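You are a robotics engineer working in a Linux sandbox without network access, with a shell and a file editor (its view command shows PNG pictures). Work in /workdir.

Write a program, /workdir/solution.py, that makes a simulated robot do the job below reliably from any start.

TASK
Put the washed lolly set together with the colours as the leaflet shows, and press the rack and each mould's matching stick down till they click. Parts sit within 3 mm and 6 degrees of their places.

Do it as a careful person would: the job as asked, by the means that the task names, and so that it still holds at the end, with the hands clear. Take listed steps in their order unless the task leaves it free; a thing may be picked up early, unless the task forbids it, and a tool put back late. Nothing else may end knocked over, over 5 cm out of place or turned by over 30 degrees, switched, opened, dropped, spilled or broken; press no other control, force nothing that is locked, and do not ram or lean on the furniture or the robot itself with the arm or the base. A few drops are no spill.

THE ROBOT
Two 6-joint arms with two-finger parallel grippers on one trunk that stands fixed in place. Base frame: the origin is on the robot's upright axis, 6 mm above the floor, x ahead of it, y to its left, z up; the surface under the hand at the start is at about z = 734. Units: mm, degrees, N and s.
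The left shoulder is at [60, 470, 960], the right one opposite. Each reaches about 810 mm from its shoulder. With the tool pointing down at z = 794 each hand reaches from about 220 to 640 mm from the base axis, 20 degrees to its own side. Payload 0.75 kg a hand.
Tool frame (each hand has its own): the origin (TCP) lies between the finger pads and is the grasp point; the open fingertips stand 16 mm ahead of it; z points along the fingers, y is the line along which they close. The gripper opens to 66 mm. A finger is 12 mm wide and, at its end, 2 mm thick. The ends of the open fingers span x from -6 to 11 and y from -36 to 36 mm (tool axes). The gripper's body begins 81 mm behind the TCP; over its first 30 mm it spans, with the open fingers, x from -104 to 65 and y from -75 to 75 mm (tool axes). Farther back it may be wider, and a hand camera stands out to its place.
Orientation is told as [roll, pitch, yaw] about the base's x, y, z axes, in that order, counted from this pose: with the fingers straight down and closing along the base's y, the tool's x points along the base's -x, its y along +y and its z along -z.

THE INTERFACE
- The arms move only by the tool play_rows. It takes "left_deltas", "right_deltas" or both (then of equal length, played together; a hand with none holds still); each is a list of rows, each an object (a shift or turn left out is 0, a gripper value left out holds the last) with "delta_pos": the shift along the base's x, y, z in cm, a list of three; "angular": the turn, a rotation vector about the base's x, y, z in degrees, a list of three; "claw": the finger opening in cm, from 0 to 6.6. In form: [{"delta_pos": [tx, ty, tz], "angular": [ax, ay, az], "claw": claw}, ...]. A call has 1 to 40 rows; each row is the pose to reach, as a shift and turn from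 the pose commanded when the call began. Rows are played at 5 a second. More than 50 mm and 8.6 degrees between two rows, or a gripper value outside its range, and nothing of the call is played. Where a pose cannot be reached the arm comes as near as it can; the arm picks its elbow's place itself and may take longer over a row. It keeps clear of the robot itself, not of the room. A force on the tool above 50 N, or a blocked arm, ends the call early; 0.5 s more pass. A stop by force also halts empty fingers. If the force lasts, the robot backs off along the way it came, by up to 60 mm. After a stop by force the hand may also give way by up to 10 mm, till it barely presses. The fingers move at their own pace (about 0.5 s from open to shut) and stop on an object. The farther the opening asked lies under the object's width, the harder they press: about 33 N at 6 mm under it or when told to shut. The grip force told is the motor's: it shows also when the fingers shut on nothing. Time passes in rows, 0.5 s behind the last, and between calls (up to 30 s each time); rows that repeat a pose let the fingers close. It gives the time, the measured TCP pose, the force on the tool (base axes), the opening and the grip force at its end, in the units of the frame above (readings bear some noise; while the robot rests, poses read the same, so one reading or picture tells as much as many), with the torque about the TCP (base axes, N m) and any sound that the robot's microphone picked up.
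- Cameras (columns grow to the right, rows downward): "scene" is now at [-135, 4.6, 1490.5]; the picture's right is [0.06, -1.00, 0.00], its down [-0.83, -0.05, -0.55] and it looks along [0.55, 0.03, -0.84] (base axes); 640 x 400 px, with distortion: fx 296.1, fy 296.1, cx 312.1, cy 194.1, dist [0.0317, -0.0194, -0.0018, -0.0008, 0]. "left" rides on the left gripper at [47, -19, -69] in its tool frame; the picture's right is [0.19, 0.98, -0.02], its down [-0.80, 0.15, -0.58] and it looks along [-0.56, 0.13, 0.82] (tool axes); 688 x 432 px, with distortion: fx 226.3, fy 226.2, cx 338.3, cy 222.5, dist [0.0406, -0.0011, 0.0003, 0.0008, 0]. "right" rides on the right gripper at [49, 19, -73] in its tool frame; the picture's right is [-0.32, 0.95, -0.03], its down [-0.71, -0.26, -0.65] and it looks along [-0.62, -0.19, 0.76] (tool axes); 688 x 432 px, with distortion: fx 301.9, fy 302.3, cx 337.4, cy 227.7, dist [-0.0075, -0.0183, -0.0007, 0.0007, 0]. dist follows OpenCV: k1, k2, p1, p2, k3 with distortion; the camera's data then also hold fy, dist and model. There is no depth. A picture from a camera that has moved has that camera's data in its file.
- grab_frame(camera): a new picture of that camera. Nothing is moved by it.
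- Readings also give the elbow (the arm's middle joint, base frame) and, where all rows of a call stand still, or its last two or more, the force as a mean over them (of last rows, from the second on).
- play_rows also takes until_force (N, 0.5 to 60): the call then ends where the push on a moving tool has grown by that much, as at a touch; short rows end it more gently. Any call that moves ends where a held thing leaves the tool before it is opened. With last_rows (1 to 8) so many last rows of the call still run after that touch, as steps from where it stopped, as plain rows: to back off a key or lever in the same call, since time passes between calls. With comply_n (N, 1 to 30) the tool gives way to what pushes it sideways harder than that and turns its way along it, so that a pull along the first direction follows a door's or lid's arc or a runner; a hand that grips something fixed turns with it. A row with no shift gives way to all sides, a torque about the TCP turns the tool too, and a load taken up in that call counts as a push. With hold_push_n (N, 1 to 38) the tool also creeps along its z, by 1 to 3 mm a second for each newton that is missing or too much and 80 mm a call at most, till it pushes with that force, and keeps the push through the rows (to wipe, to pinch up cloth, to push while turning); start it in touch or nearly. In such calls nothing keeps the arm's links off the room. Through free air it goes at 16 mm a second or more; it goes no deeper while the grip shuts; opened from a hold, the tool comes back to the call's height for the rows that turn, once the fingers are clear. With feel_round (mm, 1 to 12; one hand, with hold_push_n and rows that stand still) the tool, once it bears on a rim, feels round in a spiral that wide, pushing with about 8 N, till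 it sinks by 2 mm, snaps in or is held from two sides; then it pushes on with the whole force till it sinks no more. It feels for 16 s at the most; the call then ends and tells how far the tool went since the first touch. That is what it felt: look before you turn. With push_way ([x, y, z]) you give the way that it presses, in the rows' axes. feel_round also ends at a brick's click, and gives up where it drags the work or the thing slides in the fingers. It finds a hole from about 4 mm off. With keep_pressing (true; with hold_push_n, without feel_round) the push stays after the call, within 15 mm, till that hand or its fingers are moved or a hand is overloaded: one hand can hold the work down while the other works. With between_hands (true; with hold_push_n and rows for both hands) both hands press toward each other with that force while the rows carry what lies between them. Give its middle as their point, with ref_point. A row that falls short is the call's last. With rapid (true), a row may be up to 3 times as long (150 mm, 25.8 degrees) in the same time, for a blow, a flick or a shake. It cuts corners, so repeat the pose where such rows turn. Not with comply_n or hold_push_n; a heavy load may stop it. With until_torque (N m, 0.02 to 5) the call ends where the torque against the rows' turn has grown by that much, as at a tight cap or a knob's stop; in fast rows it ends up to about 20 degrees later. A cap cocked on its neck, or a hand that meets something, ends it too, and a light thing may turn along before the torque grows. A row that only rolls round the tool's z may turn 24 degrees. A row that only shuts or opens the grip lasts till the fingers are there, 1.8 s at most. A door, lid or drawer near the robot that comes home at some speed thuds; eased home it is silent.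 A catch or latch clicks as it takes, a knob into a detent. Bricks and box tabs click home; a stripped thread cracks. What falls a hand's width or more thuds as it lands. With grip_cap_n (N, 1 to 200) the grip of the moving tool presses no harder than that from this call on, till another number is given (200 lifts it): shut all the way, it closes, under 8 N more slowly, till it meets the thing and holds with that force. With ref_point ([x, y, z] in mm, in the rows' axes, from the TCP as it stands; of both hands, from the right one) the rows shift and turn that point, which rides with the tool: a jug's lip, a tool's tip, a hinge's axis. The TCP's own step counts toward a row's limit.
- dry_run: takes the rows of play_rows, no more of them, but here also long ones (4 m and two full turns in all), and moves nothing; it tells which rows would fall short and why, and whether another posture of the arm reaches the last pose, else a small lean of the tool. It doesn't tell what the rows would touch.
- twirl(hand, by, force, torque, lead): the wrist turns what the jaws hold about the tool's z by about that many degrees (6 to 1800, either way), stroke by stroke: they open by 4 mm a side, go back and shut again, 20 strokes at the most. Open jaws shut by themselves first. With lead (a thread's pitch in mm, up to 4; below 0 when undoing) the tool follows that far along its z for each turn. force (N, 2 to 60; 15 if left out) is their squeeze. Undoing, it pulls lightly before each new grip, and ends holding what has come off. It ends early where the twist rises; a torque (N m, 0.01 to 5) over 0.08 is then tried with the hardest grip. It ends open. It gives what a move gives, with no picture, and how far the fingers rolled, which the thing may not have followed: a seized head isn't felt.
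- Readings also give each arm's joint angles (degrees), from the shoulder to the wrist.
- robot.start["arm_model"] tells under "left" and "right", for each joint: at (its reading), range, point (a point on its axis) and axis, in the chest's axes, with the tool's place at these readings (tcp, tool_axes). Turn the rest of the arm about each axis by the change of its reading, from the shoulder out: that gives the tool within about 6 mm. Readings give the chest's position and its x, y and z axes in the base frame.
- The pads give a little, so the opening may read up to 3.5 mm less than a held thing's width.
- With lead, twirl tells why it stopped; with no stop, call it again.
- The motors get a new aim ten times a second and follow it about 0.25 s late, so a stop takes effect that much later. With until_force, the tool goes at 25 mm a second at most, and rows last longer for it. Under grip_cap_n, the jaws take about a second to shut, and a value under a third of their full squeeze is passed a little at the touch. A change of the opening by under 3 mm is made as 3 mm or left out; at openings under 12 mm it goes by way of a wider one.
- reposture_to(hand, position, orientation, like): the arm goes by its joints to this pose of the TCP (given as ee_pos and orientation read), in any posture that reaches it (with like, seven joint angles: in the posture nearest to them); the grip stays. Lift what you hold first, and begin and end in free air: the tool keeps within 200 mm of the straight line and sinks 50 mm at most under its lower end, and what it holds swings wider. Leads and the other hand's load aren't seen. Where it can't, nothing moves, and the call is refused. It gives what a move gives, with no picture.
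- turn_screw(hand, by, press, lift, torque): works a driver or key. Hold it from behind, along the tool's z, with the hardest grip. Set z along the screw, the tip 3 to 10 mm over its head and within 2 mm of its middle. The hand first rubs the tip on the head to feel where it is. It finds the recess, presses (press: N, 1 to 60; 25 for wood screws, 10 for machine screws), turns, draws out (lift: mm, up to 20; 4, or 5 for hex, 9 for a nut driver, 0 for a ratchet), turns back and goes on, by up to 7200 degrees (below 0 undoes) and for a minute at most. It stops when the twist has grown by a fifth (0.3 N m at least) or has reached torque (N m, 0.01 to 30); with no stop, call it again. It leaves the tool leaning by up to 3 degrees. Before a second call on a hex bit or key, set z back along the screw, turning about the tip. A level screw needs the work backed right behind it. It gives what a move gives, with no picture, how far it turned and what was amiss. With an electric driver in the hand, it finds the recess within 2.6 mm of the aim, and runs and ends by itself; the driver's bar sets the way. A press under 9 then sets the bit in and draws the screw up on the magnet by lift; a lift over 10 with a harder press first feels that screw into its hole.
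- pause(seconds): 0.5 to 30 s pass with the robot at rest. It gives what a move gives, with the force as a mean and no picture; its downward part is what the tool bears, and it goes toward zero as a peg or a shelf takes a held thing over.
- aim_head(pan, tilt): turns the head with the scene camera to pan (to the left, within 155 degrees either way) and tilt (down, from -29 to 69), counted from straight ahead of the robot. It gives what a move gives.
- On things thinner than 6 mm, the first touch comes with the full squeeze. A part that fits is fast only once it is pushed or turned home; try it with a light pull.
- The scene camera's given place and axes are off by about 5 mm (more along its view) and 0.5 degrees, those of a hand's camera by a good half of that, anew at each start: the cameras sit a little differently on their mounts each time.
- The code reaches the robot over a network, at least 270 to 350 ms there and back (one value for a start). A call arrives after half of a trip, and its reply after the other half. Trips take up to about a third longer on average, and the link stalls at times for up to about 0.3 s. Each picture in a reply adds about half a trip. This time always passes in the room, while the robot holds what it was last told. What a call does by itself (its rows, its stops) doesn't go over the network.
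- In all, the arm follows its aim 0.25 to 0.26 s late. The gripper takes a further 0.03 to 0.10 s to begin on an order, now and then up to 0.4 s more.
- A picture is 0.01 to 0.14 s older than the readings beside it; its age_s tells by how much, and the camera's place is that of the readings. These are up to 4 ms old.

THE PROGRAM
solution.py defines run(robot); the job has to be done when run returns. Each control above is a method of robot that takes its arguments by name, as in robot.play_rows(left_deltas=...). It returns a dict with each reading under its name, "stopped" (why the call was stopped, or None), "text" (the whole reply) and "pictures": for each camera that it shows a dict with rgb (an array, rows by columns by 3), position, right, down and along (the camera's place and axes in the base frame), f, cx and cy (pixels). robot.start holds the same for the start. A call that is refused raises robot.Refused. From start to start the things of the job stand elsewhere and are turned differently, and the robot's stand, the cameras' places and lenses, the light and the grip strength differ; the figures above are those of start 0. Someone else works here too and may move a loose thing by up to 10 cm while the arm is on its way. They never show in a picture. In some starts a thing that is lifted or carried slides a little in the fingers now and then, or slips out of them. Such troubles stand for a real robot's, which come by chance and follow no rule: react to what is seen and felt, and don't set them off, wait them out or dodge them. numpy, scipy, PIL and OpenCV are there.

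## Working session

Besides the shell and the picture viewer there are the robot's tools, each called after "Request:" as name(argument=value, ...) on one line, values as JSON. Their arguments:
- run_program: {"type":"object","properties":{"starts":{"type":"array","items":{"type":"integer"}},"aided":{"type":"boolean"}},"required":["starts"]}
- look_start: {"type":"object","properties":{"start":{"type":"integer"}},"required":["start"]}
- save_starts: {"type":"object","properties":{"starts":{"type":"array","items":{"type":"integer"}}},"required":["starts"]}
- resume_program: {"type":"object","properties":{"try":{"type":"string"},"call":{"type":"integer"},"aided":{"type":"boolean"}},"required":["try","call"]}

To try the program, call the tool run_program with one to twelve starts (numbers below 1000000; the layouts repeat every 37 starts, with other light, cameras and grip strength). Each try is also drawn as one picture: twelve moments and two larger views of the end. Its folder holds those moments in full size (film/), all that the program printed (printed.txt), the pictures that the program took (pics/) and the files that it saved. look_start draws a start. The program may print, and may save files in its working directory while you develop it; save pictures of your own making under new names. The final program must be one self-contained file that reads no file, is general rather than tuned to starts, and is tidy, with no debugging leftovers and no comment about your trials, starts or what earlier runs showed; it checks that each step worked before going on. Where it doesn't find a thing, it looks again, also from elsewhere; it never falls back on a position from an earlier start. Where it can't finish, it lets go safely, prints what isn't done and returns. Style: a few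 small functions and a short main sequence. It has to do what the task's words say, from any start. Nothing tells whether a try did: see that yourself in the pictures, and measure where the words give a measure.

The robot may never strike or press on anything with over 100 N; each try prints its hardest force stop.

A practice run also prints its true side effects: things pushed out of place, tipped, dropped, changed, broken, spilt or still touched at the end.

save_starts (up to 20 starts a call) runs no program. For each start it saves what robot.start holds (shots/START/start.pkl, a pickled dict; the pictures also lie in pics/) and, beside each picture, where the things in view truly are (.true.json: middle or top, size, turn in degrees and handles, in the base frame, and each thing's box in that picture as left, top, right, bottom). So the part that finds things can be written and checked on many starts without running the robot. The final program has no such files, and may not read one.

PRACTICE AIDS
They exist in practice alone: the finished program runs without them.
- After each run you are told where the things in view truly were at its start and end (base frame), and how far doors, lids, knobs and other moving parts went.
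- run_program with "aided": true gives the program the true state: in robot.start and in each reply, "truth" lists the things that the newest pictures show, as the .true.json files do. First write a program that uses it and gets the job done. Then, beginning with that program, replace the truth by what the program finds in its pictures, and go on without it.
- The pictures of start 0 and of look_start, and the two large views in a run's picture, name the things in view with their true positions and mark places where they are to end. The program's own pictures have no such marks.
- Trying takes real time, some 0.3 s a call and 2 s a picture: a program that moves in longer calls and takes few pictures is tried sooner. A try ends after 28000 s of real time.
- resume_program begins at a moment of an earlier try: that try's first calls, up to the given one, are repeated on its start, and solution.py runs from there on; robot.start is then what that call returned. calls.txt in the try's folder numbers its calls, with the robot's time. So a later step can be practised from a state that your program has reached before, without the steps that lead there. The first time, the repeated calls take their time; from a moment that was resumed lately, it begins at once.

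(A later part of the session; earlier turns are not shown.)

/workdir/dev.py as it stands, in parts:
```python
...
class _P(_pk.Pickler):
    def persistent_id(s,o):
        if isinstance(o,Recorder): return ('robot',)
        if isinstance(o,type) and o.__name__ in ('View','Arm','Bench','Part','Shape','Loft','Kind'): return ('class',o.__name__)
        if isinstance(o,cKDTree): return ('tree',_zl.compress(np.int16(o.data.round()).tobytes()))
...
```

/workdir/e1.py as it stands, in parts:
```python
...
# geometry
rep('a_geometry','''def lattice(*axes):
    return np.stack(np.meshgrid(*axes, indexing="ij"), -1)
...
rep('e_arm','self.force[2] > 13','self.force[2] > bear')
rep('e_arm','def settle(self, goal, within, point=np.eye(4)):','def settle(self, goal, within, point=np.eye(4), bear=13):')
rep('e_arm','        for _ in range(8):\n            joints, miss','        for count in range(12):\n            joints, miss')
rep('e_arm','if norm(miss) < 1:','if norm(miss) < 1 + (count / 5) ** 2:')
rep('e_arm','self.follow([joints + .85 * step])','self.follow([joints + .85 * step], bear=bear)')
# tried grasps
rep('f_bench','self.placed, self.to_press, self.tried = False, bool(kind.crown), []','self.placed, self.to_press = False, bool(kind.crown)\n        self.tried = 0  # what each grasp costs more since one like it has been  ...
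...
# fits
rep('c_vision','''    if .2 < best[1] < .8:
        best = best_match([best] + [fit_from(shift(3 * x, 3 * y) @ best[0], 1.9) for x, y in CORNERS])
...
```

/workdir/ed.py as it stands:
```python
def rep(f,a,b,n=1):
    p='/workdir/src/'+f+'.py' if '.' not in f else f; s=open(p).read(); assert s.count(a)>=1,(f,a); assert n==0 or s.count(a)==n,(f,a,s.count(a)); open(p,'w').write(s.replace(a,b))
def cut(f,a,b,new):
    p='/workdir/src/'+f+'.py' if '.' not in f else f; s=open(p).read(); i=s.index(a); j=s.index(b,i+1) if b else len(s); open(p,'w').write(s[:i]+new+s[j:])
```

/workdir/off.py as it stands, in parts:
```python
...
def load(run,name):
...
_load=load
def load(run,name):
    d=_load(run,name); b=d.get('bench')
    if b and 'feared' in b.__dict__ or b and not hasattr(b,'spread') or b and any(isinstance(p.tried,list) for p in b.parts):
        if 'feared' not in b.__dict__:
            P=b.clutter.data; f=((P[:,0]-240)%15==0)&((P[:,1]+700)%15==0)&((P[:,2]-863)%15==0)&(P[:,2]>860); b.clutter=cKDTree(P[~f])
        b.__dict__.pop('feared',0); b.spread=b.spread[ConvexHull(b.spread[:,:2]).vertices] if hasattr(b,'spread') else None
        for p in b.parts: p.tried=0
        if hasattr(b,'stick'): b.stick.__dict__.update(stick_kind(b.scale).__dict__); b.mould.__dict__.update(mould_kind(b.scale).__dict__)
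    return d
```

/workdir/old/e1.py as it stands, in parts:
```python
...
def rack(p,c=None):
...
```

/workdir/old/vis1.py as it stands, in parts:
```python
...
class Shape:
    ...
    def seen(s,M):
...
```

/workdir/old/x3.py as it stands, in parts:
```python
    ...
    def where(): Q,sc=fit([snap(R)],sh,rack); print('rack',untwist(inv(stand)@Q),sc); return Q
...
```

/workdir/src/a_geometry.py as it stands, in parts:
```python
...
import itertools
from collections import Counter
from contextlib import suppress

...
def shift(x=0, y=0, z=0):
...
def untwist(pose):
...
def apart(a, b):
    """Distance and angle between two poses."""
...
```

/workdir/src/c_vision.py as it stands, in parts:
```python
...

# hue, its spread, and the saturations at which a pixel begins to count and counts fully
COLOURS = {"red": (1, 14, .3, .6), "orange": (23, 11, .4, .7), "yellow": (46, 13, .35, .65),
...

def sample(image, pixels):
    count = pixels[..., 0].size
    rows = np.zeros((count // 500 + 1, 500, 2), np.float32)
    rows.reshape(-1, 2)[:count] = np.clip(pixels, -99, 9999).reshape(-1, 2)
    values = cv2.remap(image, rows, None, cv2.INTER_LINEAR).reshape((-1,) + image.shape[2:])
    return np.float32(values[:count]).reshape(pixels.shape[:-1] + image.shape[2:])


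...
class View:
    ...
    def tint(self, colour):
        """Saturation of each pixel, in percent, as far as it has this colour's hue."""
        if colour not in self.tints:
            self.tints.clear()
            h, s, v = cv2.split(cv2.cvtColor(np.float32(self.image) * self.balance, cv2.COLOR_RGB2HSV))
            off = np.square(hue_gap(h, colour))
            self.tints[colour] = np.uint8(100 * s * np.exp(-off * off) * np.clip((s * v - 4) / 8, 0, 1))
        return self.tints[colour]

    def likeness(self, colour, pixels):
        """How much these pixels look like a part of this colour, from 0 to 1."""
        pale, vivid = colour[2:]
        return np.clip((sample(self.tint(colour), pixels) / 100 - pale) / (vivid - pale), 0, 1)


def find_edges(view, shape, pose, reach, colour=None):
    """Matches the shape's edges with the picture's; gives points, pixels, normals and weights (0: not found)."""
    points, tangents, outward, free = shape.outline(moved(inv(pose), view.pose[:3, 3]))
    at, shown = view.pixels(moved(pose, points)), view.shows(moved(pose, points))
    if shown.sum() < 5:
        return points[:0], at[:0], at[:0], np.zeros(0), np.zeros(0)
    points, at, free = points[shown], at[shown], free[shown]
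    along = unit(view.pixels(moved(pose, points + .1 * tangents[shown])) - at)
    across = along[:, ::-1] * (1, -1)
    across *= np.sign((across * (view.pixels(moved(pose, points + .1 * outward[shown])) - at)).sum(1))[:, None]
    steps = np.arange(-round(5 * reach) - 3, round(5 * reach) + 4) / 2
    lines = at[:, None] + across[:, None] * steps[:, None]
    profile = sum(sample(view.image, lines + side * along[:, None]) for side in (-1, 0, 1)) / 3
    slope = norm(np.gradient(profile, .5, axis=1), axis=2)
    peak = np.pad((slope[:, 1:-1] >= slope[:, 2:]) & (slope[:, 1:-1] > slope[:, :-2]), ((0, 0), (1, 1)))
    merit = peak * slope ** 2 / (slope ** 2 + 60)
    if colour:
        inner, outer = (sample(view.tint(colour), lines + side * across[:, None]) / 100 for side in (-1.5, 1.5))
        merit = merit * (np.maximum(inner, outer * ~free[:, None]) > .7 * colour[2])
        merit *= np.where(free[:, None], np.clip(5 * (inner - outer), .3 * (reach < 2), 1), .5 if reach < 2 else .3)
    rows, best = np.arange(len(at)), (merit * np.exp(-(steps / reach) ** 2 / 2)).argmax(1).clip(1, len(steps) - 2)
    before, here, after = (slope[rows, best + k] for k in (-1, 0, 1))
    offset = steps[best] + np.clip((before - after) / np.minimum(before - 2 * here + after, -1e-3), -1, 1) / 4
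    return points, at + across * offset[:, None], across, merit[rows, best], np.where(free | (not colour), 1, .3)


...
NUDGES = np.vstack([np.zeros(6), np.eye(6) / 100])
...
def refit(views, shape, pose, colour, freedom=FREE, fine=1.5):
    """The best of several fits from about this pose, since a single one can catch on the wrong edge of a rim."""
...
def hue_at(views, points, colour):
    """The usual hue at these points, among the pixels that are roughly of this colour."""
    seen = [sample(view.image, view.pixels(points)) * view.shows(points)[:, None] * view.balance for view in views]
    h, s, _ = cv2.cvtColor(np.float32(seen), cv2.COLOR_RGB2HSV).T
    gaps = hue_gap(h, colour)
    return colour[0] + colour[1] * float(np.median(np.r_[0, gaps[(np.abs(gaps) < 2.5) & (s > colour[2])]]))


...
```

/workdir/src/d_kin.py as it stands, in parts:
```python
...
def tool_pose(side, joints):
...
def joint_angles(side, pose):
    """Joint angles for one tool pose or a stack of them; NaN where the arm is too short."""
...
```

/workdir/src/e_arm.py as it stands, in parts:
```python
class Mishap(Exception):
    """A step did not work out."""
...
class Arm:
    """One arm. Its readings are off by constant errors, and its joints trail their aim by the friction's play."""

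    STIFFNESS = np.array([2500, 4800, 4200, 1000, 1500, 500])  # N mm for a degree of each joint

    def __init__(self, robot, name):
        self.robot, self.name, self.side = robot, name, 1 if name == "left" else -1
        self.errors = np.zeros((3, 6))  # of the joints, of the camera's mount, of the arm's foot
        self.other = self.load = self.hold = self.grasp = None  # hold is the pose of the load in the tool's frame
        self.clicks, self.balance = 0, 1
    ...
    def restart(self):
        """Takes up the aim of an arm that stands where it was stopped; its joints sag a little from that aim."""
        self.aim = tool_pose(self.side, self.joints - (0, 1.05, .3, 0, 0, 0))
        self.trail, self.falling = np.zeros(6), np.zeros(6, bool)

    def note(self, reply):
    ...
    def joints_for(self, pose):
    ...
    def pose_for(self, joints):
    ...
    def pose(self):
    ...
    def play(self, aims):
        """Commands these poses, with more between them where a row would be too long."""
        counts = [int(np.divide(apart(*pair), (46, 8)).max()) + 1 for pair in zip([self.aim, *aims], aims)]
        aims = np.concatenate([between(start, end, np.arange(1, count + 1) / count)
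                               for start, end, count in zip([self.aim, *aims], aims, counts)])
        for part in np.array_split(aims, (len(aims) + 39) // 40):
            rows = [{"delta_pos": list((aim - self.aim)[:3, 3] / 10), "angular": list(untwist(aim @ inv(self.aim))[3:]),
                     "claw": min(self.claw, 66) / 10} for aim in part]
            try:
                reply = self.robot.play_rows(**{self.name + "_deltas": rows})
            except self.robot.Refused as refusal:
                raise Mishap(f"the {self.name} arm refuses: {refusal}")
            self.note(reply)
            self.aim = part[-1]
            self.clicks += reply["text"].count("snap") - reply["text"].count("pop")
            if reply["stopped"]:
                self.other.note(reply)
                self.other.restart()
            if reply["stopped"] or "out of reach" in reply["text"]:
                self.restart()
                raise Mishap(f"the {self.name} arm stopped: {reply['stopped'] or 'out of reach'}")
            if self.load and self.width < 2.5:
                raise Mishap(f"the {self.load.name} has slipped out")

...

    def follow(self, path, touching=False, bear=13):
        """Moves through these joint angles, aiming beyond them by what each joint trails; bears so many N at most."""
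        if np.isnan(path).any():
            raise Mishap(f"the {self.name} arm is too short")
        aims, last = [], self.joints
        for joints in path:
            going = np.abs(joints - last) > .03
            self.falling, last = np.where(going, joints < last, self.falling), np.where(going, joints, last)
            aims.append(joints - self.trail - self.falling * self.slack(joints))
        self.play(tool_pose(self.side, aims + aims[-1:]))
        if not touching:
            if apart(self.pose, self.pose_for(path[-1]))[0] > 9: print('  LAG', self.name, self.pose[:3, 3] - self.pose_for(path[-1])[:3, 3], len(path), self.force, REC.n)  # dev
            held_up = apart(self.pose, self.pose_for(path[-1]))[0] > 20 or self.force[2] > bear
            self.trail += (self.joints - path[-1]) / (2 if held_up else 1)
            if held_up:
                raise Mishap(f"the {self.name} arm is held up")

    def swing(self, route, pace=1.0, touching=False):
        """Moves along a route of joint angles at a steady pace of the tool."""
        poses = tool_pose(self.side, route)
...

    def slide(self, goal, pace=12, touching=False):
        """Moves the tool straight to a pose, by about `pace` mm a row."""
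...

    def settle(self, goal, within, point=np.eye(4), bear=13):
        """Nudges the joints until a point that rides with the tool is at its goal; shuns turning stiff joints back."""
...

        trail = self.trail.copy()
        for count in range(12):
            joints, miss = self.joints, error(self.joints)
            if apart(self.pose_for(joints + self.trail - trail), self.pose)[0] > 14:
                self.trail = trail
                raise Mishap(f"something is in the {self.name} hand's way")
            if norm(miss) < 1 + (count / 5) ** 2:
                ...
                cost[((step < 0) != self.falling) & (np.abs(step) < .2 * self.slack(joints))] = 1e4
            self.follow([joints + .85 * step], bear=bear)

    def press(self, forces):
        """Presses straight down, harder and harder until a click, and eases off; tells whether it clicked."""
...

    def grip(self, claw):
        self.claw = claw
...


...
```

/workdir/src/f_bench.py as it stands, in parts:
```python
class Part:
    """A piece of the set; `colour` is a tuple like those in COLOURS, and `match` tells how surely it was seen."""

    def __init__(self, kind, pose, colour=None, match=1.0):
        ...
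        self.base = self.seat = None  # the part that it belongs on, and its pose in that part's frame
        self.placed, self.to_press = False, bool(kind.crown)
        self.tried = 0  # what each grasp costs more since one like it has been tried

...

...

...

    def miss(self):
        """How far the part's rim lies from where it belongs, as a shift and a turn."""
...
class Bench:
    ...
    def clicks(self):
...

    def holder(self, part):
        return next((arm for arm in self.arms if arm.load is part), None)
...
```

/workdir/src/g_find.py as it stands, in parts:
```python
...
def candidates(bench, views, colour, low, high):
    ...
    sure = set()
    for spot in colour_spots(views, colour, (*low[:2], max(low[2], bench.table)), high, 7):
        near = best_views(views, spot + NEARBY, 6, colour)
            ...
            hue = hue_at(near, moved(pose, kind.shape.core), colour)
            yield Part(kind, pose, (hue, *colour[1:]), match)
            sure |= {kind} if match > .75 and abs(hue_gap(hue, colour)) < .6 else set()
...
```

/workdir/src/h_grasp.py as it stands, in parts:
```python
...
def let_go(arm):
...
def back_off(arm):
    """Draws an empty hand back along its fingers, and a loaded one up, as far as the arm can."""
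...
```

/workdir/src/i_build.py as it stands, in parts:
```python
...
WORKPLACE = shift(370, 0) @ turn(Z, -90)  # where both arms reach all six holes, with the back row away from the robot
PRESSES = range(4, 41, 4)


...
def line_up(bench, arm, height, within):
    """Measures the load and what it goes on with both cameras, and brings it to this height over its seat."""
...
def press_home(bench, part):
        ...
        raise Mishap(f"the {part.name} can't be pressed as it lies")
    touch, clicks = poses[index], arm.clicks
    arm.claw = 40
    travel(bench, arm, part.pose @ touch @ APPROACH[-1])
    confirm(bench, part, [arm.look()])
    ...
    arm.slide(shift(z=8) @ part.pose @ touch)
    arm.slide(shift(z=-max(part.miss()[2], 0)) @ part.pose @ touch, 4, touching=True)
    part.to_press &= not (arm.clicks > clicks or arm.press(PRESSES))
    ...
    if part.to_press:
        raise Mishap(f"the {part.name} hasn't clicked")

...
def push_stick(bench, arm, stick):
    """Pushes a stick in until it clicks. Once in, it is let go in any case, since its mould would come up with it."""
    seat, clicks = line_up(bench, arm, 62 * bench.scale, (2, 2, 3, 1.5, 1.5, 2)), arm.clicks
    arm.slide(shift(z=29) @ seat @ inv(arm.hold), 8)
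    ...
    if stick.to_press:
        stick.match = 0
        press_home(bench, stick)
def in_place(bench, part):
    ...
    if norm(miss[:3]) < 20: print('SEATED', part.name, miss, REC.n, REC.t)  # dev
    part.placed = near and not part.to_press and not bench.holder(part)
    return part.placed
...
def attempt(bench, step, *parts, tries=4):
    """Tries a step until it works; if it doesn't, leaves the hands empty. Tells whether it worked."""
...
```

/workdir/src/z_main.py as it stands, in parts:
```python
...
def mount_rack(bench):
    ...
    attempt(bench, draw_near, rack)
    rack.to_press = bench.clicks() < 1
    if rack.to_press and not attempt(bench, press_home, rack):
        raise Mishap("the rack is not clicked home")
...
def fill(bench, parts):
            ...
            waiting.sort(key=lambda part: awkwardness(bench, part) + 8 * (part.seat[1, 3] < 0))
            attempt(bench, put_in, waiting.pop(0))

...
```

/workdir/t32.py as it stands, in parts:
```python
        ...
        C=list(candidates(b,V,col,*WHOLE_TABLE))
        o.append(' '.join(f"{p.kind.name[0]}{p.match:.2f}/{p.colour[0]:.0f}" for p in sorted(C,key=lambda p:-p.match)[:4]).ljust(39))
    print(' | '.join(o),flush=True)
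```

```bash
cd /workdir && cat > e2.py <<'E'
from ed import *
rep('a_geometry','from collections import Counter\n','from collections import Counter, namedtuple\n')
cut('c_vision','# hue, its spread','def sample','''# a hue, how far whole parts and single pixels stray from it, and the saturations that begin to count and count fully
Colour = namedtuple("Colour", "hue spread window pale vivid")
COLOURS = {"red": Colour(1, 14, 14, .3, .6), "orange": Colour(23, 11, 11, .4, .7),
           "yellow": Colour(46, 13, 13, .35, .65), "green": Colour(121, 17, 35, .25, .45),
           "blue": Colour(220, 16, 16, .3, .55), "purple": Colour(272, 26, 26, .2, .4)}


def hue_gap(hue, colour):
    """Difference from a colour's hue, in its spreads."""
    return ((hue - colour.hue + 180) % 360 - 180) / colour.spread


''')
rep('c_vision','off = np.square(hue_gap(h, colour))','off = np.square(hue_gap(h, colour) * (colour.spread / colour.window))')
rep('c_vision','''        pale, vivid = colour[2:]
        return np.clip((sample(self.tint(colour), pixels) / 100 - pale) / (vivid - pale), 0, 1)''','''        return np.clip((sample(self.tint(colour), pixels) / 100 - colour.pale) / (colour.vivid - colour.pale), 0, 1)''')
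rep('c_vision','.7 * colour[2]','.7 * colour.pale')
rep('c_vision','colour[0] + colour[1] * float','colour.hue + colour.spread * float')
rep('c_vision','(s > colour[2])','(s > colour.pale)')
rep('g_find','(hue, *colour[1:])','colour._replace(hue=hue)')
rep('g_find','colour[0]','colour.hue',0)
rep('f_bench','"""A piece of the set; `colour` is a tuple like those in COLOURS, and `match` tells how surely it was seen."""','"""A piece of the set; `match` tells how surely it was seen at its pose."""')
rep('dev.py',"'Loft','Kind')","'Loft','Kind','Colour')")
rep('off.py',"    d=_load(run,name); b=d.get('bench')\n","""    d=_load(run,name); b=d.get('bench')
    def up(c): return c if not c or len(c)==5 else min(COLOURS.values(),key=lambda k:abs(k.pale-c[2])+abs(k.vivid-c[3]))._replace(hue=c[0])
    if 'colour' in d: d['colour']=up(d['colour'])
    for p in b.parts if b else []: p.colour=up(p.colour); p.__dict__.setdefault('clicks_before',0)
""")
# arm: no trail, closed-loop press
rep('e_arm','''        self.aim = tool_pose(self.side, self.joints - (0, 1.05, .3, 0, 0, 0))
        self.trail, self.falling = np.zeros(6), np.zeros(6, bool)
''','''        self.aim, self.falling = tool_pose(self.side, self.joints - (0, 1.05, .3, 0, 0, 0)), np.zeros(6, bool)
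''')
cut('e_arm','            if reply["stopped"]:\n','                raise Mishap(f"the {self.name} arm stopped','''            for arm in (self, self.other) if reply["stopped"] else ():
                arm.note(reply)
                arm.restart()
            if reply["stopped"] or "out of reach" in reply["text"]:
''')
cut('e_arm','    def follow(','    def swing','''    def reckon(self, lag):
        """Takes the joints' aim to be off by this lag, so that further moves make up for it."""
        self.aim = tool_pose(self.side, joint_angles(self.side, self.aim) + lag)

    def follow(self, path, touching=False):
        """Moves through these joint angles, aiming beyond them by each joint's slack."""
        if np.isnan(path).any():
            raise Mishap(f"the {self.name} arm is too short")
        aims, last = [], self.joints
        for joints in path:
            going = np.abs(joints - last) > .03
            self.falling, last = np.where(going, joints < last, self.falling), np.where(going, joints, last)
            aims.append(joints - self.falling * self.slack(joints))
        self.play(tool_pose(self.side, aims + aims[-1:]))
        if not touching:
            if apart(self.pose, self.pose_for(path[-1]))[0] > 9: print('  LAG', self.name, self.pose[:3, 3] - self.pose_for(path[-1])[:3, 3], len(path), self.force, REC.n)  # dev
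            held_up = apart(self.pose, self.pose_for(path[-1]))[0] > 20 or self.force[2] > 13
            self.reckon((self.joints - path[-1]) / (2 if held_up else 1))
            if held_up:
                raise Mishap(f"the {self.name} arm is held up")

''')
rep('e_arm',', point=np.eye(4), bear=13):',', point=np.eye(4)):')
rep('e_arm','        trail = self.trail.copy()\n','        lag = np.zeros(6)\n')
rep('e_arm','''joints + self.trail - trail), self.pose)[0] > 14:
                self.trail = trail
''','''joints + lag), self.pose)[0] > 14:
                self.reckon(-lag)
''')
rep('e_arm','self.follow([joints + .85 * step], bear=bear)','self.follow([joints + .85 * step])\n            lag += self.joints - joints - .85 * step')
cut('e_arm','    def press(','    def grip','''    def press(self, goal):
        """Pushes straight down to a pose, harder and harder where it sticks, until a click; then eases off."""
        self.falling, force, clicks = self.joints_for(goal) < self.joints_for(shift(z=10) @ goal), 0, self.clicks
        slack = self.falling * self.slack(self.joints)
        while self.clicks <= clicks and force < 46 and norm(self.force) < 43:
            height = (self.pose - goal)[2, 3]
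            aim = self.joints_for(shift(z=max(height - 5, -2)) @ goal) - slack
            lever = (tool_pose(self.side, self.joints + NUDGES[1:]) - self.read)[:, 2, 3] / np.radians(.01)
            self.play([tool_pose(self.side, aim - lever * force / self.STIFFNESS)] * 2)
            print('   push', force, (self.pose - goal)[:3, 3], self.force.round())  # dev
            force += 4 * ((self.pose - goal)[2, 3] > height - 1.5)
        self.play([tool_pose(self.side, self.joints - slack)])

''')
rep('e_arm','its joints trail their aim by the friction\'s play','its joints trail their aim by their friction\'s slack')
# clicks
rep('f_bench','self.placed, self.to_press = False, bool(kind.crown)\n','self.placed, self.to_press, self.clicks_before = False, bool(kind.crown), 0\n')
rep('f_bench','''    def holder(''','''    def clicked(self, part):
        """Whether a part has clicked, if it has to; a click since its turn began is its own."""
        part.to_press &= self.clicks() <= part.clicks_before
        return not part.to_press

    def holder(''')
rep('i_build','PRESSES = range(4, 41, 4)\n','')
rep('i_build','    touch, clicks = poses[index], arm.clicks\n    arm.claw = 40\n','    touch, arm.claw = poses[index], 40\n')
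cut('i_build','    arm.slide(shift(z=-max(part.miss()','        raise Mishap(f"the {part.name} hasn','''    arm.settle(shift(z=7) @ part.pose @ touch, (1.5, 1.5, 3, 3, 3, 3))
    arm.press(shift(z=-part.miss()[2]) @ part.pose @ touch)
    back_off(arm)
    print('  press_home', part.name, bench.clicked(part))  # dev
    if not bench.clicked(part):
''')
cut('i_build','    seat, clicks = line_up','        stick.match = 0','''    seat = line_up(bench, arm, 62 * bench.scale, (2, 2, 3, 1.5, 1.5, 2))
    arm.slide(shift(z=33) @ seat @ inv(arm.hold), 8)
    arm.settle(shift(z=32) @ seat, (1, 1, 3, 1.5, 1.5, 1.5), arm.hold)
    with suppress(Mishap):
        arm.press(seat @ inv(arm.hold))
    print('  pressed', bench.clicked(stick), untwist(inv(seat) @ stick.pose), arm.force)  # dev
    let_go(arm)
    if not bench.clicked(stick):
''')
rep('i_build','near and not part.to_press and not','bench.clicked(part) and near and not')
rep('z_main','''    rack.to_press = bench.clicks() < 1
    if rack.to_press and not''','''    if not bench.clicked(rack) and not''')
rep('z_main','            attempt(bench, put_in, waiting.pop(0))','            waiting[0].clicks_before = bench.clicks()\n            attempt(bench, put_in, waiting.pop(0))')
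# dragging
rep('g_find','high, 7):','high, 12):')
E
python e2.py && cat > t33.py <<'E'
from off import *
for n in (598,683,1002,1004,1006,1028):
    d=load('030_11',f'see{n}stick'); print(n,d['colour'].hue,round(refit(d['views'],d['shape'],d['pose'],d['colour'],fine=1)[1],2))
E
OMP_NUM_THREADS=1 python t33.py; for s in 26 31 10 12; do python lg.py 030_$s | cut -c1-120 | grep -v "^ in \|^ down"| grep -B5 -A2 "^the\|^some" ; done
```

```text
598 120 0.73
683 120 0.72
1002 120 0.76
1004 120 0.61
1006 120 0.76
1028 120 0.67
 see red stick 1 0.83 [-0.2 0.2 0.4 0 0.8 -0.3] 512
 shut right red stick 6.4 7.7 0 [-0.2 -0.5 -1 0.5 0.4 0] 515 1162.9
 meet 43.2 642 [-0.2 0.4 0.9]
 ROUTE right 0.4 516
 ROUTE right 0.4 518
the right arm finds no free way
 meet 44.1 1788 [-0.2 0.4 0.9]
 see red stick 2 0.95 [0.4 0.4 -0.1 0.3 0.4 2.8] 526
 [407 t899.9] None ['heard: snap']
 press_home green stick True
 see rack 2 0.95 [0.2 -0.1 0 0 0 0.1] 411
 see green stick 2 0.95 [2.8 3.3 -5.7 0 0 0] 411
SEATED green stick [1.9 2.7 3.6 -0.3 0.8 0.7] 411 903.5
the green stick doesn't sit right
 search rack [358.3 21.1 816.9] 3 0.94 [0 0 1 358.5 21 792.6] 419
 search green stick [382 79.4 816.9] 3 0.73 [0 0 1 383.4 78.7 810.7] 425
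seat_rack rack 102 197.1
 pick rack left 10.9 54 [0.2 0 -1 398.2 136.4 754.4]
 see rack 1 1.0 [0.2 0.3 0 0 0 0] 105
 see rack 1 0.97 [0 -0.2 0 0 0 0] 107
 shut left rack 7.8 7.4 0 [0.2 0.3 -0.4 0 0 -0.1] 110 247.5
the left arm stopped: stopped in row 6 (left hand): the held thing left the tool; the commanded pose is now the measured
 search rack [404.4 25.7 760] 3 0.99 [0 0 1 405.8 30.5 729.9] 120
 pick rack left 15.5 71 [0.2 0 -1 404.4 139.9 755.3]
== 030_start12
put_in orange stick 462 1017.6
 pick orange stick right 40.9 1894 [0.4 0.1 -0.9 608.3 -149.9 778.5]
 see orange stick 1 0.95 [0.4 0.1 -0.1 0 0.2 0.1] 464
 see orange stick 1 0.94 [-0.2 -0.1 0.1 0 -0.5 -0.2] 466
something is in the right hand's way
 pick orange stick right 47.5 1894 [0.4 0.1 -0.9 607.9 -149.5 778.5]
 see orange stick 1 0.98 [-0.1 0 0 0 0.5 0.2] 478
 see orange stick 1 0.88 [0.4 0 0 0 -0.2 -0.1] 481
the right arm is held up
 LAG right [-3.4 -5 -14.8] 5 [14.2 7.8 -4.5] 489
 pick orange stick right 53.5 1894 [0.4 0.1 -0.9 607.8 -149.4 778.5]
--
 ROUTE right 0.4 568
 search green stick [633.9 -63.5 762.8] 3 0.82 [-0.7 -0.6 -0.4 633.6 -63.2 750.2] 575
 pick green stick right 91.6 1666 [0.3 0.5 -0.8 618.5 -78.9 754]
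 see green stick 1 0.84 [0.2 0.1 0.3 0 0.1 -0.1] 579
 see green stick 1 0.74 [0.2 0 0 0 0 0] 581
something is in the right hand's way
 pick green stick right 97.9 1666 [0.3 0.5 -0.8 618.6 -79.5 754]
 see green stick 1 0.84 [-0.3 0 0 0 -0.1 0] 592
```

```bash
cd /workdir && wc -l src/*.py dev.py && cat src/i_build.py src/z_main.py
```

```text
   85 src/a_geometry.py
  120 src/b_shapes.py
  349 src/c_vision.py
   92 src/d_kin.py
  187 src/e_arm.py
  288 src/f_bench.py
  178 src/g_find.py
  241 src/h_grasp.py
  242 src/i_build.py
   89 src/z_main.py
   57 dev.py
 1928 total
# ---------------------------------------------------------------- putting the set together

WORKPLACE = shift(370, 0) @ turn(Z, -90)  # where both arms reach all six holes, with the back row away from the robot


def watch(bench, arm, target, avoid):
    """Takes the free hand to where it sees a place from the side, clear of these balls."""
    joints, lines = viewpoints(bench, arm, target, 250)
    costs = norm(lines - unit(np.array([.4, -arm.side, -.7])), axis=1) * 200 + norm(joints - arm.joints, axis=1)
    if not len(costs):
        raise Mishap(f"the {arm.name} hand finds no place to watch from")
    arm.claw = 66
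    costs += 30 * (35 - gap_between(arm.balls(joints), avoid)).clip(0)
    travel(bench, arm, *arm.pose_for(joints[np.argsort(costs)[:4]]))


def line_up(bench, arm, height, within):
    """Measures the load and what it goes on with both cameras, and brings it to this height over its seat."""
    part, views = arm.load, [arm.look(), arm.other.look()]
    confirm(bench, part.base, [view.behind([part.points()]) for view in views])
    confirm(bench, part, views, FREE)
    goal = shift(z=height) @ nearest_turn(part.homes()[0], part.pose)
    arm.slide(goal @ inv(arm.hold), 6)
    arm.settle(goal, within, arm.hold)
    return shift(z=-height) @ goal


def bring_over_seat(bench, part):
    """Fetches a part, hands it over if need be, and holds it over its seat while the other hand watches."""
    locate(bench, part.base, part)
    if not bench.holder(part):
        pick_up(bench, part, onward_costs)
    for _ in range(4):
        arm = bench.holder(part)
        if arm.grasp is not None and (seating_costs(bench, arm, part) <= onward_costs(bench, arm, part) + 3)[arm.grasp]:
            break
        hand_over(bench, arm, part)
    else:
        raise Mishap(f"neither hand can seat the {part.name}")
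    poses = twist(np.outer((0, part.kind.rise), np.r_[Z, 0, 0, 0])) @ easiest(bench, arm, part.homes()) @ inv(arm.hold)
    travel(bench, arm, poses[1])
    watch(bench, arm.other, part.homes()[0, :3, 3] * (1, 1, 0) + (bench.table + 70 + 40 * bool(part.colour)) * Z,
          np.concatenate(arm.balls(arm.joints_for(poses))))
    return arm


def seat_rack(bench, rack):
    """Sets the rack onto the stand's pegs."""
    if rack.placed:
        return
    arm = bring_over_seat(bench, rack)
    line_up(bench, arm, 17, (1, 1, 2, 1, 1, .5))
    seat = line_up(bench, arm, 14, (.5, .5, 1.5, .7, .7, .25))
    for dx, dy in ((0, 0), *CORNERS):
        arm.slide(shift(2 * dx, 2 * dy, -2) @ seat @ inv(arm.hold), 3, touching=True)
        confirm(bench, rack, [arm.look(), arm.other.look()], FREE)
        print('  rack', untwist(inv(seat) @ rack.pose), arm.force)  # dev
        if norm(rack.points() - moved(seat, rack.shape.points), axis=1).max() < 6:
            let_go(arm)
            rack.placed, rack.tried, rack.pose = True, 0, nearest_turn(seat, WORKPLACE)
            return confirm(bench, rack, [arm.look(), arm.other.look()], FREE)
    raise Mishap("the rack doesn't go onto the pegs")


def press_home(bench, part):
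    """Presses a part's middle down with shut fingers until it clicks."""
    locate(bench, part)
    poses = combined(shift(z=part.kind.crown), SIGHTS, shift(-PAD, 0, -FINGERTIP - 1))
    cost, arm, index = cheapest(bench, lambda arm: 20 * poses[:, 2, 2] + reach_costs(
        bench, arm, shift(z=2) @ part.pose @ poses, np.full(len(poses), -SPARE), 0 * Z))
    if cost == np.inf or norm(part.miss()[:3]) > 25:
        raise Mishap(f"the {part.name} can't be pressed as it lies")
    touch, arm.claw = poses[index], 40
    travel(bench, arm, part.pose @ touch @ APPROACH[-1])
    confirm(bench, part, [arm.look()])
    arm.claw, part.match = 0, 0
    arm.slide(shift(z=8) @ part.pose @ touch)
    arm.settle(shift(z=7) @ part.pose @ touch, (1.5, 1.5, 3, 3, 3, 3))
    arm.press(shift(z=-part.miss()[2]) @ part.pose @ touch)
    back_off(arm)
    print('  press_home', part.name, bench.clicked(part))  # dev
    if not bench.clicked(part):
        raise Mishap(f"the {part.name} hasn't clicked")


def lower_mould(bench, arm, mould):
    seat = line_up(bench, arm, 66 * bench.scale, (1.5, 1.5, 3, 2, 2, 2))
    arm.slide(shift(z=18) @ seat @ inv(arm.hold), 8)
    arm.settle(shift(z=18) @ seat, (1.5, 1.5, 3, 2, 2, 2), arm.hold)
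    arm.slide(shift(z=-3) @ seat @ inv(arm.hold), 5, touching=True)
    print('  down', untwist(inv(seat) @ mould.pose), arm.force)  # dev
    let_go(arm)


def push_stick(bench, arm, stick):
    """Pushes a stick in until it clicks. Once in, it is let go in any case, since its mould would come up with it."""
    seat = line_up(bench, arm, 62 * bench.scale, (2, 2, 3, 1.5, 1.5, 2))
    arm.slide(shift(z=33) @ seat @ inv(arm.hold), 8)
    arm.settle(shift(z=32) @ seat, (1, 1, 3, 1.5, 1.5, 1.5), arm.hold)
    with suppress(Mishap):
        arm.press(seat @ inv(arm.hold))
    print('  pressed', bench.clicked(stick), untwist(inv(seat) @ stick.pose), arm.force)  # dev
    let_go(arm)
    if not bench.clicked(stick):
        stick.match = 0
        press_home(bench, stick)


def in_place(bench, part):
    """Whether a mould or stick sits where it belongs, and has clicked if it has to."""
    locate(bench, part.base, part)
    miss = part.miss()
    near = norm(miss[:2]) < 3 and abs(miss[2]) < 3 and norm(miss[3:]) < 6
    if norm(miss[:3]) < 20: print('SEATED', part.name, miss, REC.n, REC.t)  # dev
    part.placed = bench.clicked(part) and near and not bench.holder(part)
    return part.placed


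def put_in(bench, part):
    """Puts a mould or stick in its place, and measures that it sits there."""
    if in_place(bench, part):
        return
    arm = bring_over_seat(bench, part)
    (lower_mould if part.kind is bench.mould else push_stick)(bench, arm, part)
    part.match, views = 0, [arm.look(), arm.other.look()]
    confirm(bench, part.base, views)
    confirm(bench, part, views, FREE / (1, 1, 1, 12, 12, 4))
    if not in_place(bench, part):
        part.match = part.base.match = 0
        raise Mishap(f"the {part.name} doesn't sit right")


def skew(pose):
    """The least turn that sets a pose square to the robot."""
    return 45 - (untwist(pose)[5] + 45) % 90


def drag_paths(bench):
    """Ways over the table, as poses of the stand, to places about the workplace."""
    start, share = bench.stand.pose, np.linspace(0, 1, 13)
    places = lattice(range(350, 500, 20), range(-160, 161, 20), [start[2, 3]]).reshape(-1, 3)
    for place, angle, bend in itertools.product(places, (0, skew(start)), (1, 3)):
        path = start @ turn(Z, angle * share)
        path[:, :2, 3] += np.c_[share, share ** bend] * (place - start[:3, 3])[:2]
        if outside(bench.spread, moved(path[-1], bench.stand.shape.core)).max() < 40:
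            yield path


def path_cost(bench, path, loose, fixed):
    """How bad a way of the stand is for reaching its holes and for the things about; also the parts in that way."""
    def room(poses, points):
        return (np.abs(moved(inv(poses), points)[..., :2]) - bench.stand.shape.points.max(0)[:2]).max(-1)

    def swept(points):
        gaps = room(path, points)
        return np.sum(gaps.min(0) < np.minimum(gaps[0] - 2, 8))

    holes = moved(path[-1], np.insert(HOLES, 2, 0, 1) * bench.scale)
    stretch = [(norm((holes - shoulder(side))[:, :2], axis=1).max() - 590).clip(0) ** 2 / 900 for side in (1, -1)]
    crowding = {part: 7 if swept(points) else np.clip((40 - room(path[-1], points).min()) / 6, 0, 6)
                for part, points in loose.items()}
    cost = np.mean(stretch) + (skew(path[-1]) / 20) ** 2 + sum(crowding.values()) + swept(fixed) / 2
    return cost, [part for part in crowding if crowding[part] > 4]


def dragging_costs(bench, arm, path):
    """Cost of following the stand along a way, for each grasp of the rack."""
    kind, along = bench.rack.kind, [bench.stand] + [part for part in bench.parts if part.placed]
    costs = reach_costs(bench, arm, combined(path, bench.rack.seat, kind.grasps), np.tile(kind.widths, len(path)), 0 * Z, along)
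    return costs.reshape(len(path), -1).max(0) + picking_costs(bench, arm, bench.rack)


def plan_drag(bench):
    """The best way to bring the holes within both arms' reach, and the parts in that way; None if it isn't worth it."""
    def effort(path):
        return cheapest(bench, lambda arm: dragging_costs(bench, arm, path[::4]))[0] / 4

    loose = {part: moved(part.pose, part.shape.core) for part in bench.found([bench.stand]) if not part.placed}
    fixed, stay = np.vstack([bench.clutter.data, bench.block]), bench.stand.pose[None]
    fixed, least = fixed[fixed[:, 2] <= bench.table + 6], effort(stay)
    best, plan = path_cost(bench, stay, loose, fixed)[0] - 2.5 + least, None
    for cost, in_the_way, path in sorted(((*path_cost(bench, path, loose, fixed), path) for path in drag_paths(bench)),
                                         key=lambda option: option[0]):
        if cost + least < best and cost + effort(path) < best:
            best, plan = cost + effort(path), (path, in_the_way)
    return plan


def draw_near(bench, rack):
    """Slides the stand by a tab of the rack to where both arms reach it."""
    locate(bench, rack)
    path, in_the_way = plan_drag(bench) or (None, [])
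    if path is None:
        return
    print(' drag', path[0, :2, 3], path[-1, :2, 3], round(skew(path[0])), round(skew(path[-1])), [part.name for part in in_the_way])  # dev
    for part in in_the_way:
        attempt(bench, set_aside, part)
    cost, arm, index = cheapest(bench, lambda arm: dragging_costs(bench, arm, path))
    if cost == np.inf:
        raise Mishap("the rack's tabs are out of reach")
    take(bench, arm, rack, index)
    try:
        arm.swing(arm.joints_for(shift(z=-1) @ path @ rack.seat @ inv(arm.hold)), .4, touching=True)
    finally:
        let_go(arm)
        bench.update(rack, rack.pose)
    rack.tried = 0
    search(bench, rack)


def recover(bench):
    """After a mishap: notes what has slipped out, and brings the hands clear."""
    for arm in bench.arms:
        part, arm.load = arm.load, None
        arm.grip(0 if part else max(arm.claw, arm.width + SPARE * (arm.claw == 0)))
        if part and arm.width > 2.5:
            arm.load = part
        elif part:
            part.match = 0
    for arm in sorted(bench.arms, key=lambda arm: bool(arm.load)):
        if route_gaps(bench, arm, arm.joints[None])[1].min() < 15:
            back_off(arm)


def attempt(bench, step, *parts, tries=4):
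    """Tries a step until it works; if it doesn't, leaves the hands empty. Tells whether it worked."""
    print('STEP', step.__name__, *[part.name for part in parts], REC.n, REC.t); dump(f'at{REC.n}', bench=bench)  # dev
    for count in range(tries + 3):
        try:
            if count:
                recover(bench)
            if count < tries:
                step(bench, *parts)
            for part in [arm.load for arm in bench.arms if arm.load]:
                set_aside(bench, part)
            return count < tries
        except Mishap as mishap:
            print(mishap)
            print('  ^MISHAP', REC.n, REC.t); dump(f'mis{REC.n}', bench=bench)  # dev
    raise Mishap("the hands can't be brought clear")


# ---------------------------------------------------------------- the job


def look_at_everything(bench):
    """Finds the parts and what else stands there, and gives each part its seat as the leaflet shows."""
    rack, views = take_bearings(bench)
    dump('look', bench=bench, views=views, scene=bench.overview(), rack=rack)  # dev
    understand(bench, rack, views)


def understand(bench, rack, views):
    scale, stand = bench.scale, Kind("stand", Shape(STAND, bench.scale, 4))
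    pose, match = find_flat(views, stand.shape, bench.table)
    bench.stand, bench.rack = Part(stand, pose, None, match), Part(rack_kind(scale), rack)
    bench.rack.base, bench.rack.seat = bench.stand, shift(z=59.8 * scale)
    bench.mould, bench.stick, bench.block = mould_kind(scale), stick_kind(scale), find_block(bench, views)
    for view in views:
        view.free = view.behind(pieces(bench.screen())).free
    parts = find_parts(bench, views)
    bench.parts = [bench.stand, bench.rack, *parts.values()]
    print([(p.name, round(float(p.match), 2)) for p in bench.parts])  # dev
    order = read_leaflet(bench, views)
    map_clutter(bench, views)
    bench.moulds, bench.sticks = ([parts[kind, name] for name in order] for kind in (bench.mould, bench.stick))
    for hole, mould, stick in zip(np.multiply(HOLES, scale), bench.moulds, bench.sticks):
        mould.base, mould.seat = bench.rack, shift(*hole, -51.7 * scale)
        stick.base, stick.seat = bench.rack, shift(*hole, 18 * scale)


def mount_rack(bench):
    """Clears the stand and the rack, puts them together where both arms reach them, and clicks the rack home."""
    rack = bench.rack
    for part in bench.found([bench.stand, rack]):
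        if any(outside(base.points(), part.points()).min() < -edge for base, edge in ((bench.stand, 6), (rack, 2))):
            attempt(bench, set_aside, part)
    if not attempt(bench, seat_rack, rack, tries=8):
        raise Mishap("the rack is not on the stand")
    attempt(bench, draw_near, rack)
    if not bench.clicked(rack) and not attempt(bench, press_home, rack):
        raise Mishap("the rack is not clicked home")


def awkwardness(bench, part):
    """How hard it is to fetch a part now; one that lies under another counts as hard."""
    if part.pose is None:
        return np.inf
    lifted = np.concatenate([part.points() + lift_of(part) * share for share in np.arange(.1, .8, .05)])
    covered = any(other.shape.holds(moved(inv(other.pose), lifted)).any() for other in bench.found([part]))
    return 30 * covered + cheapest(bench, lambda arm: picking_costs(bench, arm, part) + onward_costs(bench, arm, part))[0]


def fill(bench, parts):
    """Seats the parts, the handiest and the back row first; those that fail get more turns when the rest are in."""
    for _ in range(3):
        waiting = [part for part in parts if not part.placed]
        while waiting:
            if len(waiting) % 3 == 0:
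                attempt(bench, draw_near, bench.rack, tries=2)
            waiting.sort(key=lambda part: awkwardness(bench, part) + 8 * (part.seat[1, 3] < 0))
            waiting[0].clicks_before = bench.clicks()
            attempt(bench, put_in, waiting.pop(0))


def press_again(bench):
    """Presses the parts once more, one after the other, as long as one of them has been heard to pop out."""
    parts = [part for part in bench.parts if part.placed and part.kind.crown]
    for part in parts:
        if bench.clicks() < len(parts):
            attempt(bench, press_home, part)
    if bench.clicks() < len(parts):
        raise Mishap("a part has popped out and doesn't click again")


def run(robot):
    bench = Bench(robot)
    try:
        try:
            if not attempt(bench, look_at_everything, tries=3):
                raise Mishap("the set or its leaflet can't be made out")
            mount_rack(bench)
            fill(bench, bench.moulds)
            fill(bench, [stick for stick, mould in zip(bench.sticks, bench.moulds) if mould.placed])
            press_again(bench)
        finally:
            attempt(bench, withdraw)
    except Mishap as mishap:
        print("Stopped:", mishap)
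    missing = ", ".join(part.name for part in bench.parts[1:] if part.to_press or not part.placed)
    print(f"Not in place: {missing or 'all parts'}" if missing or not bench.parts else "The lolly set is put together.")
```

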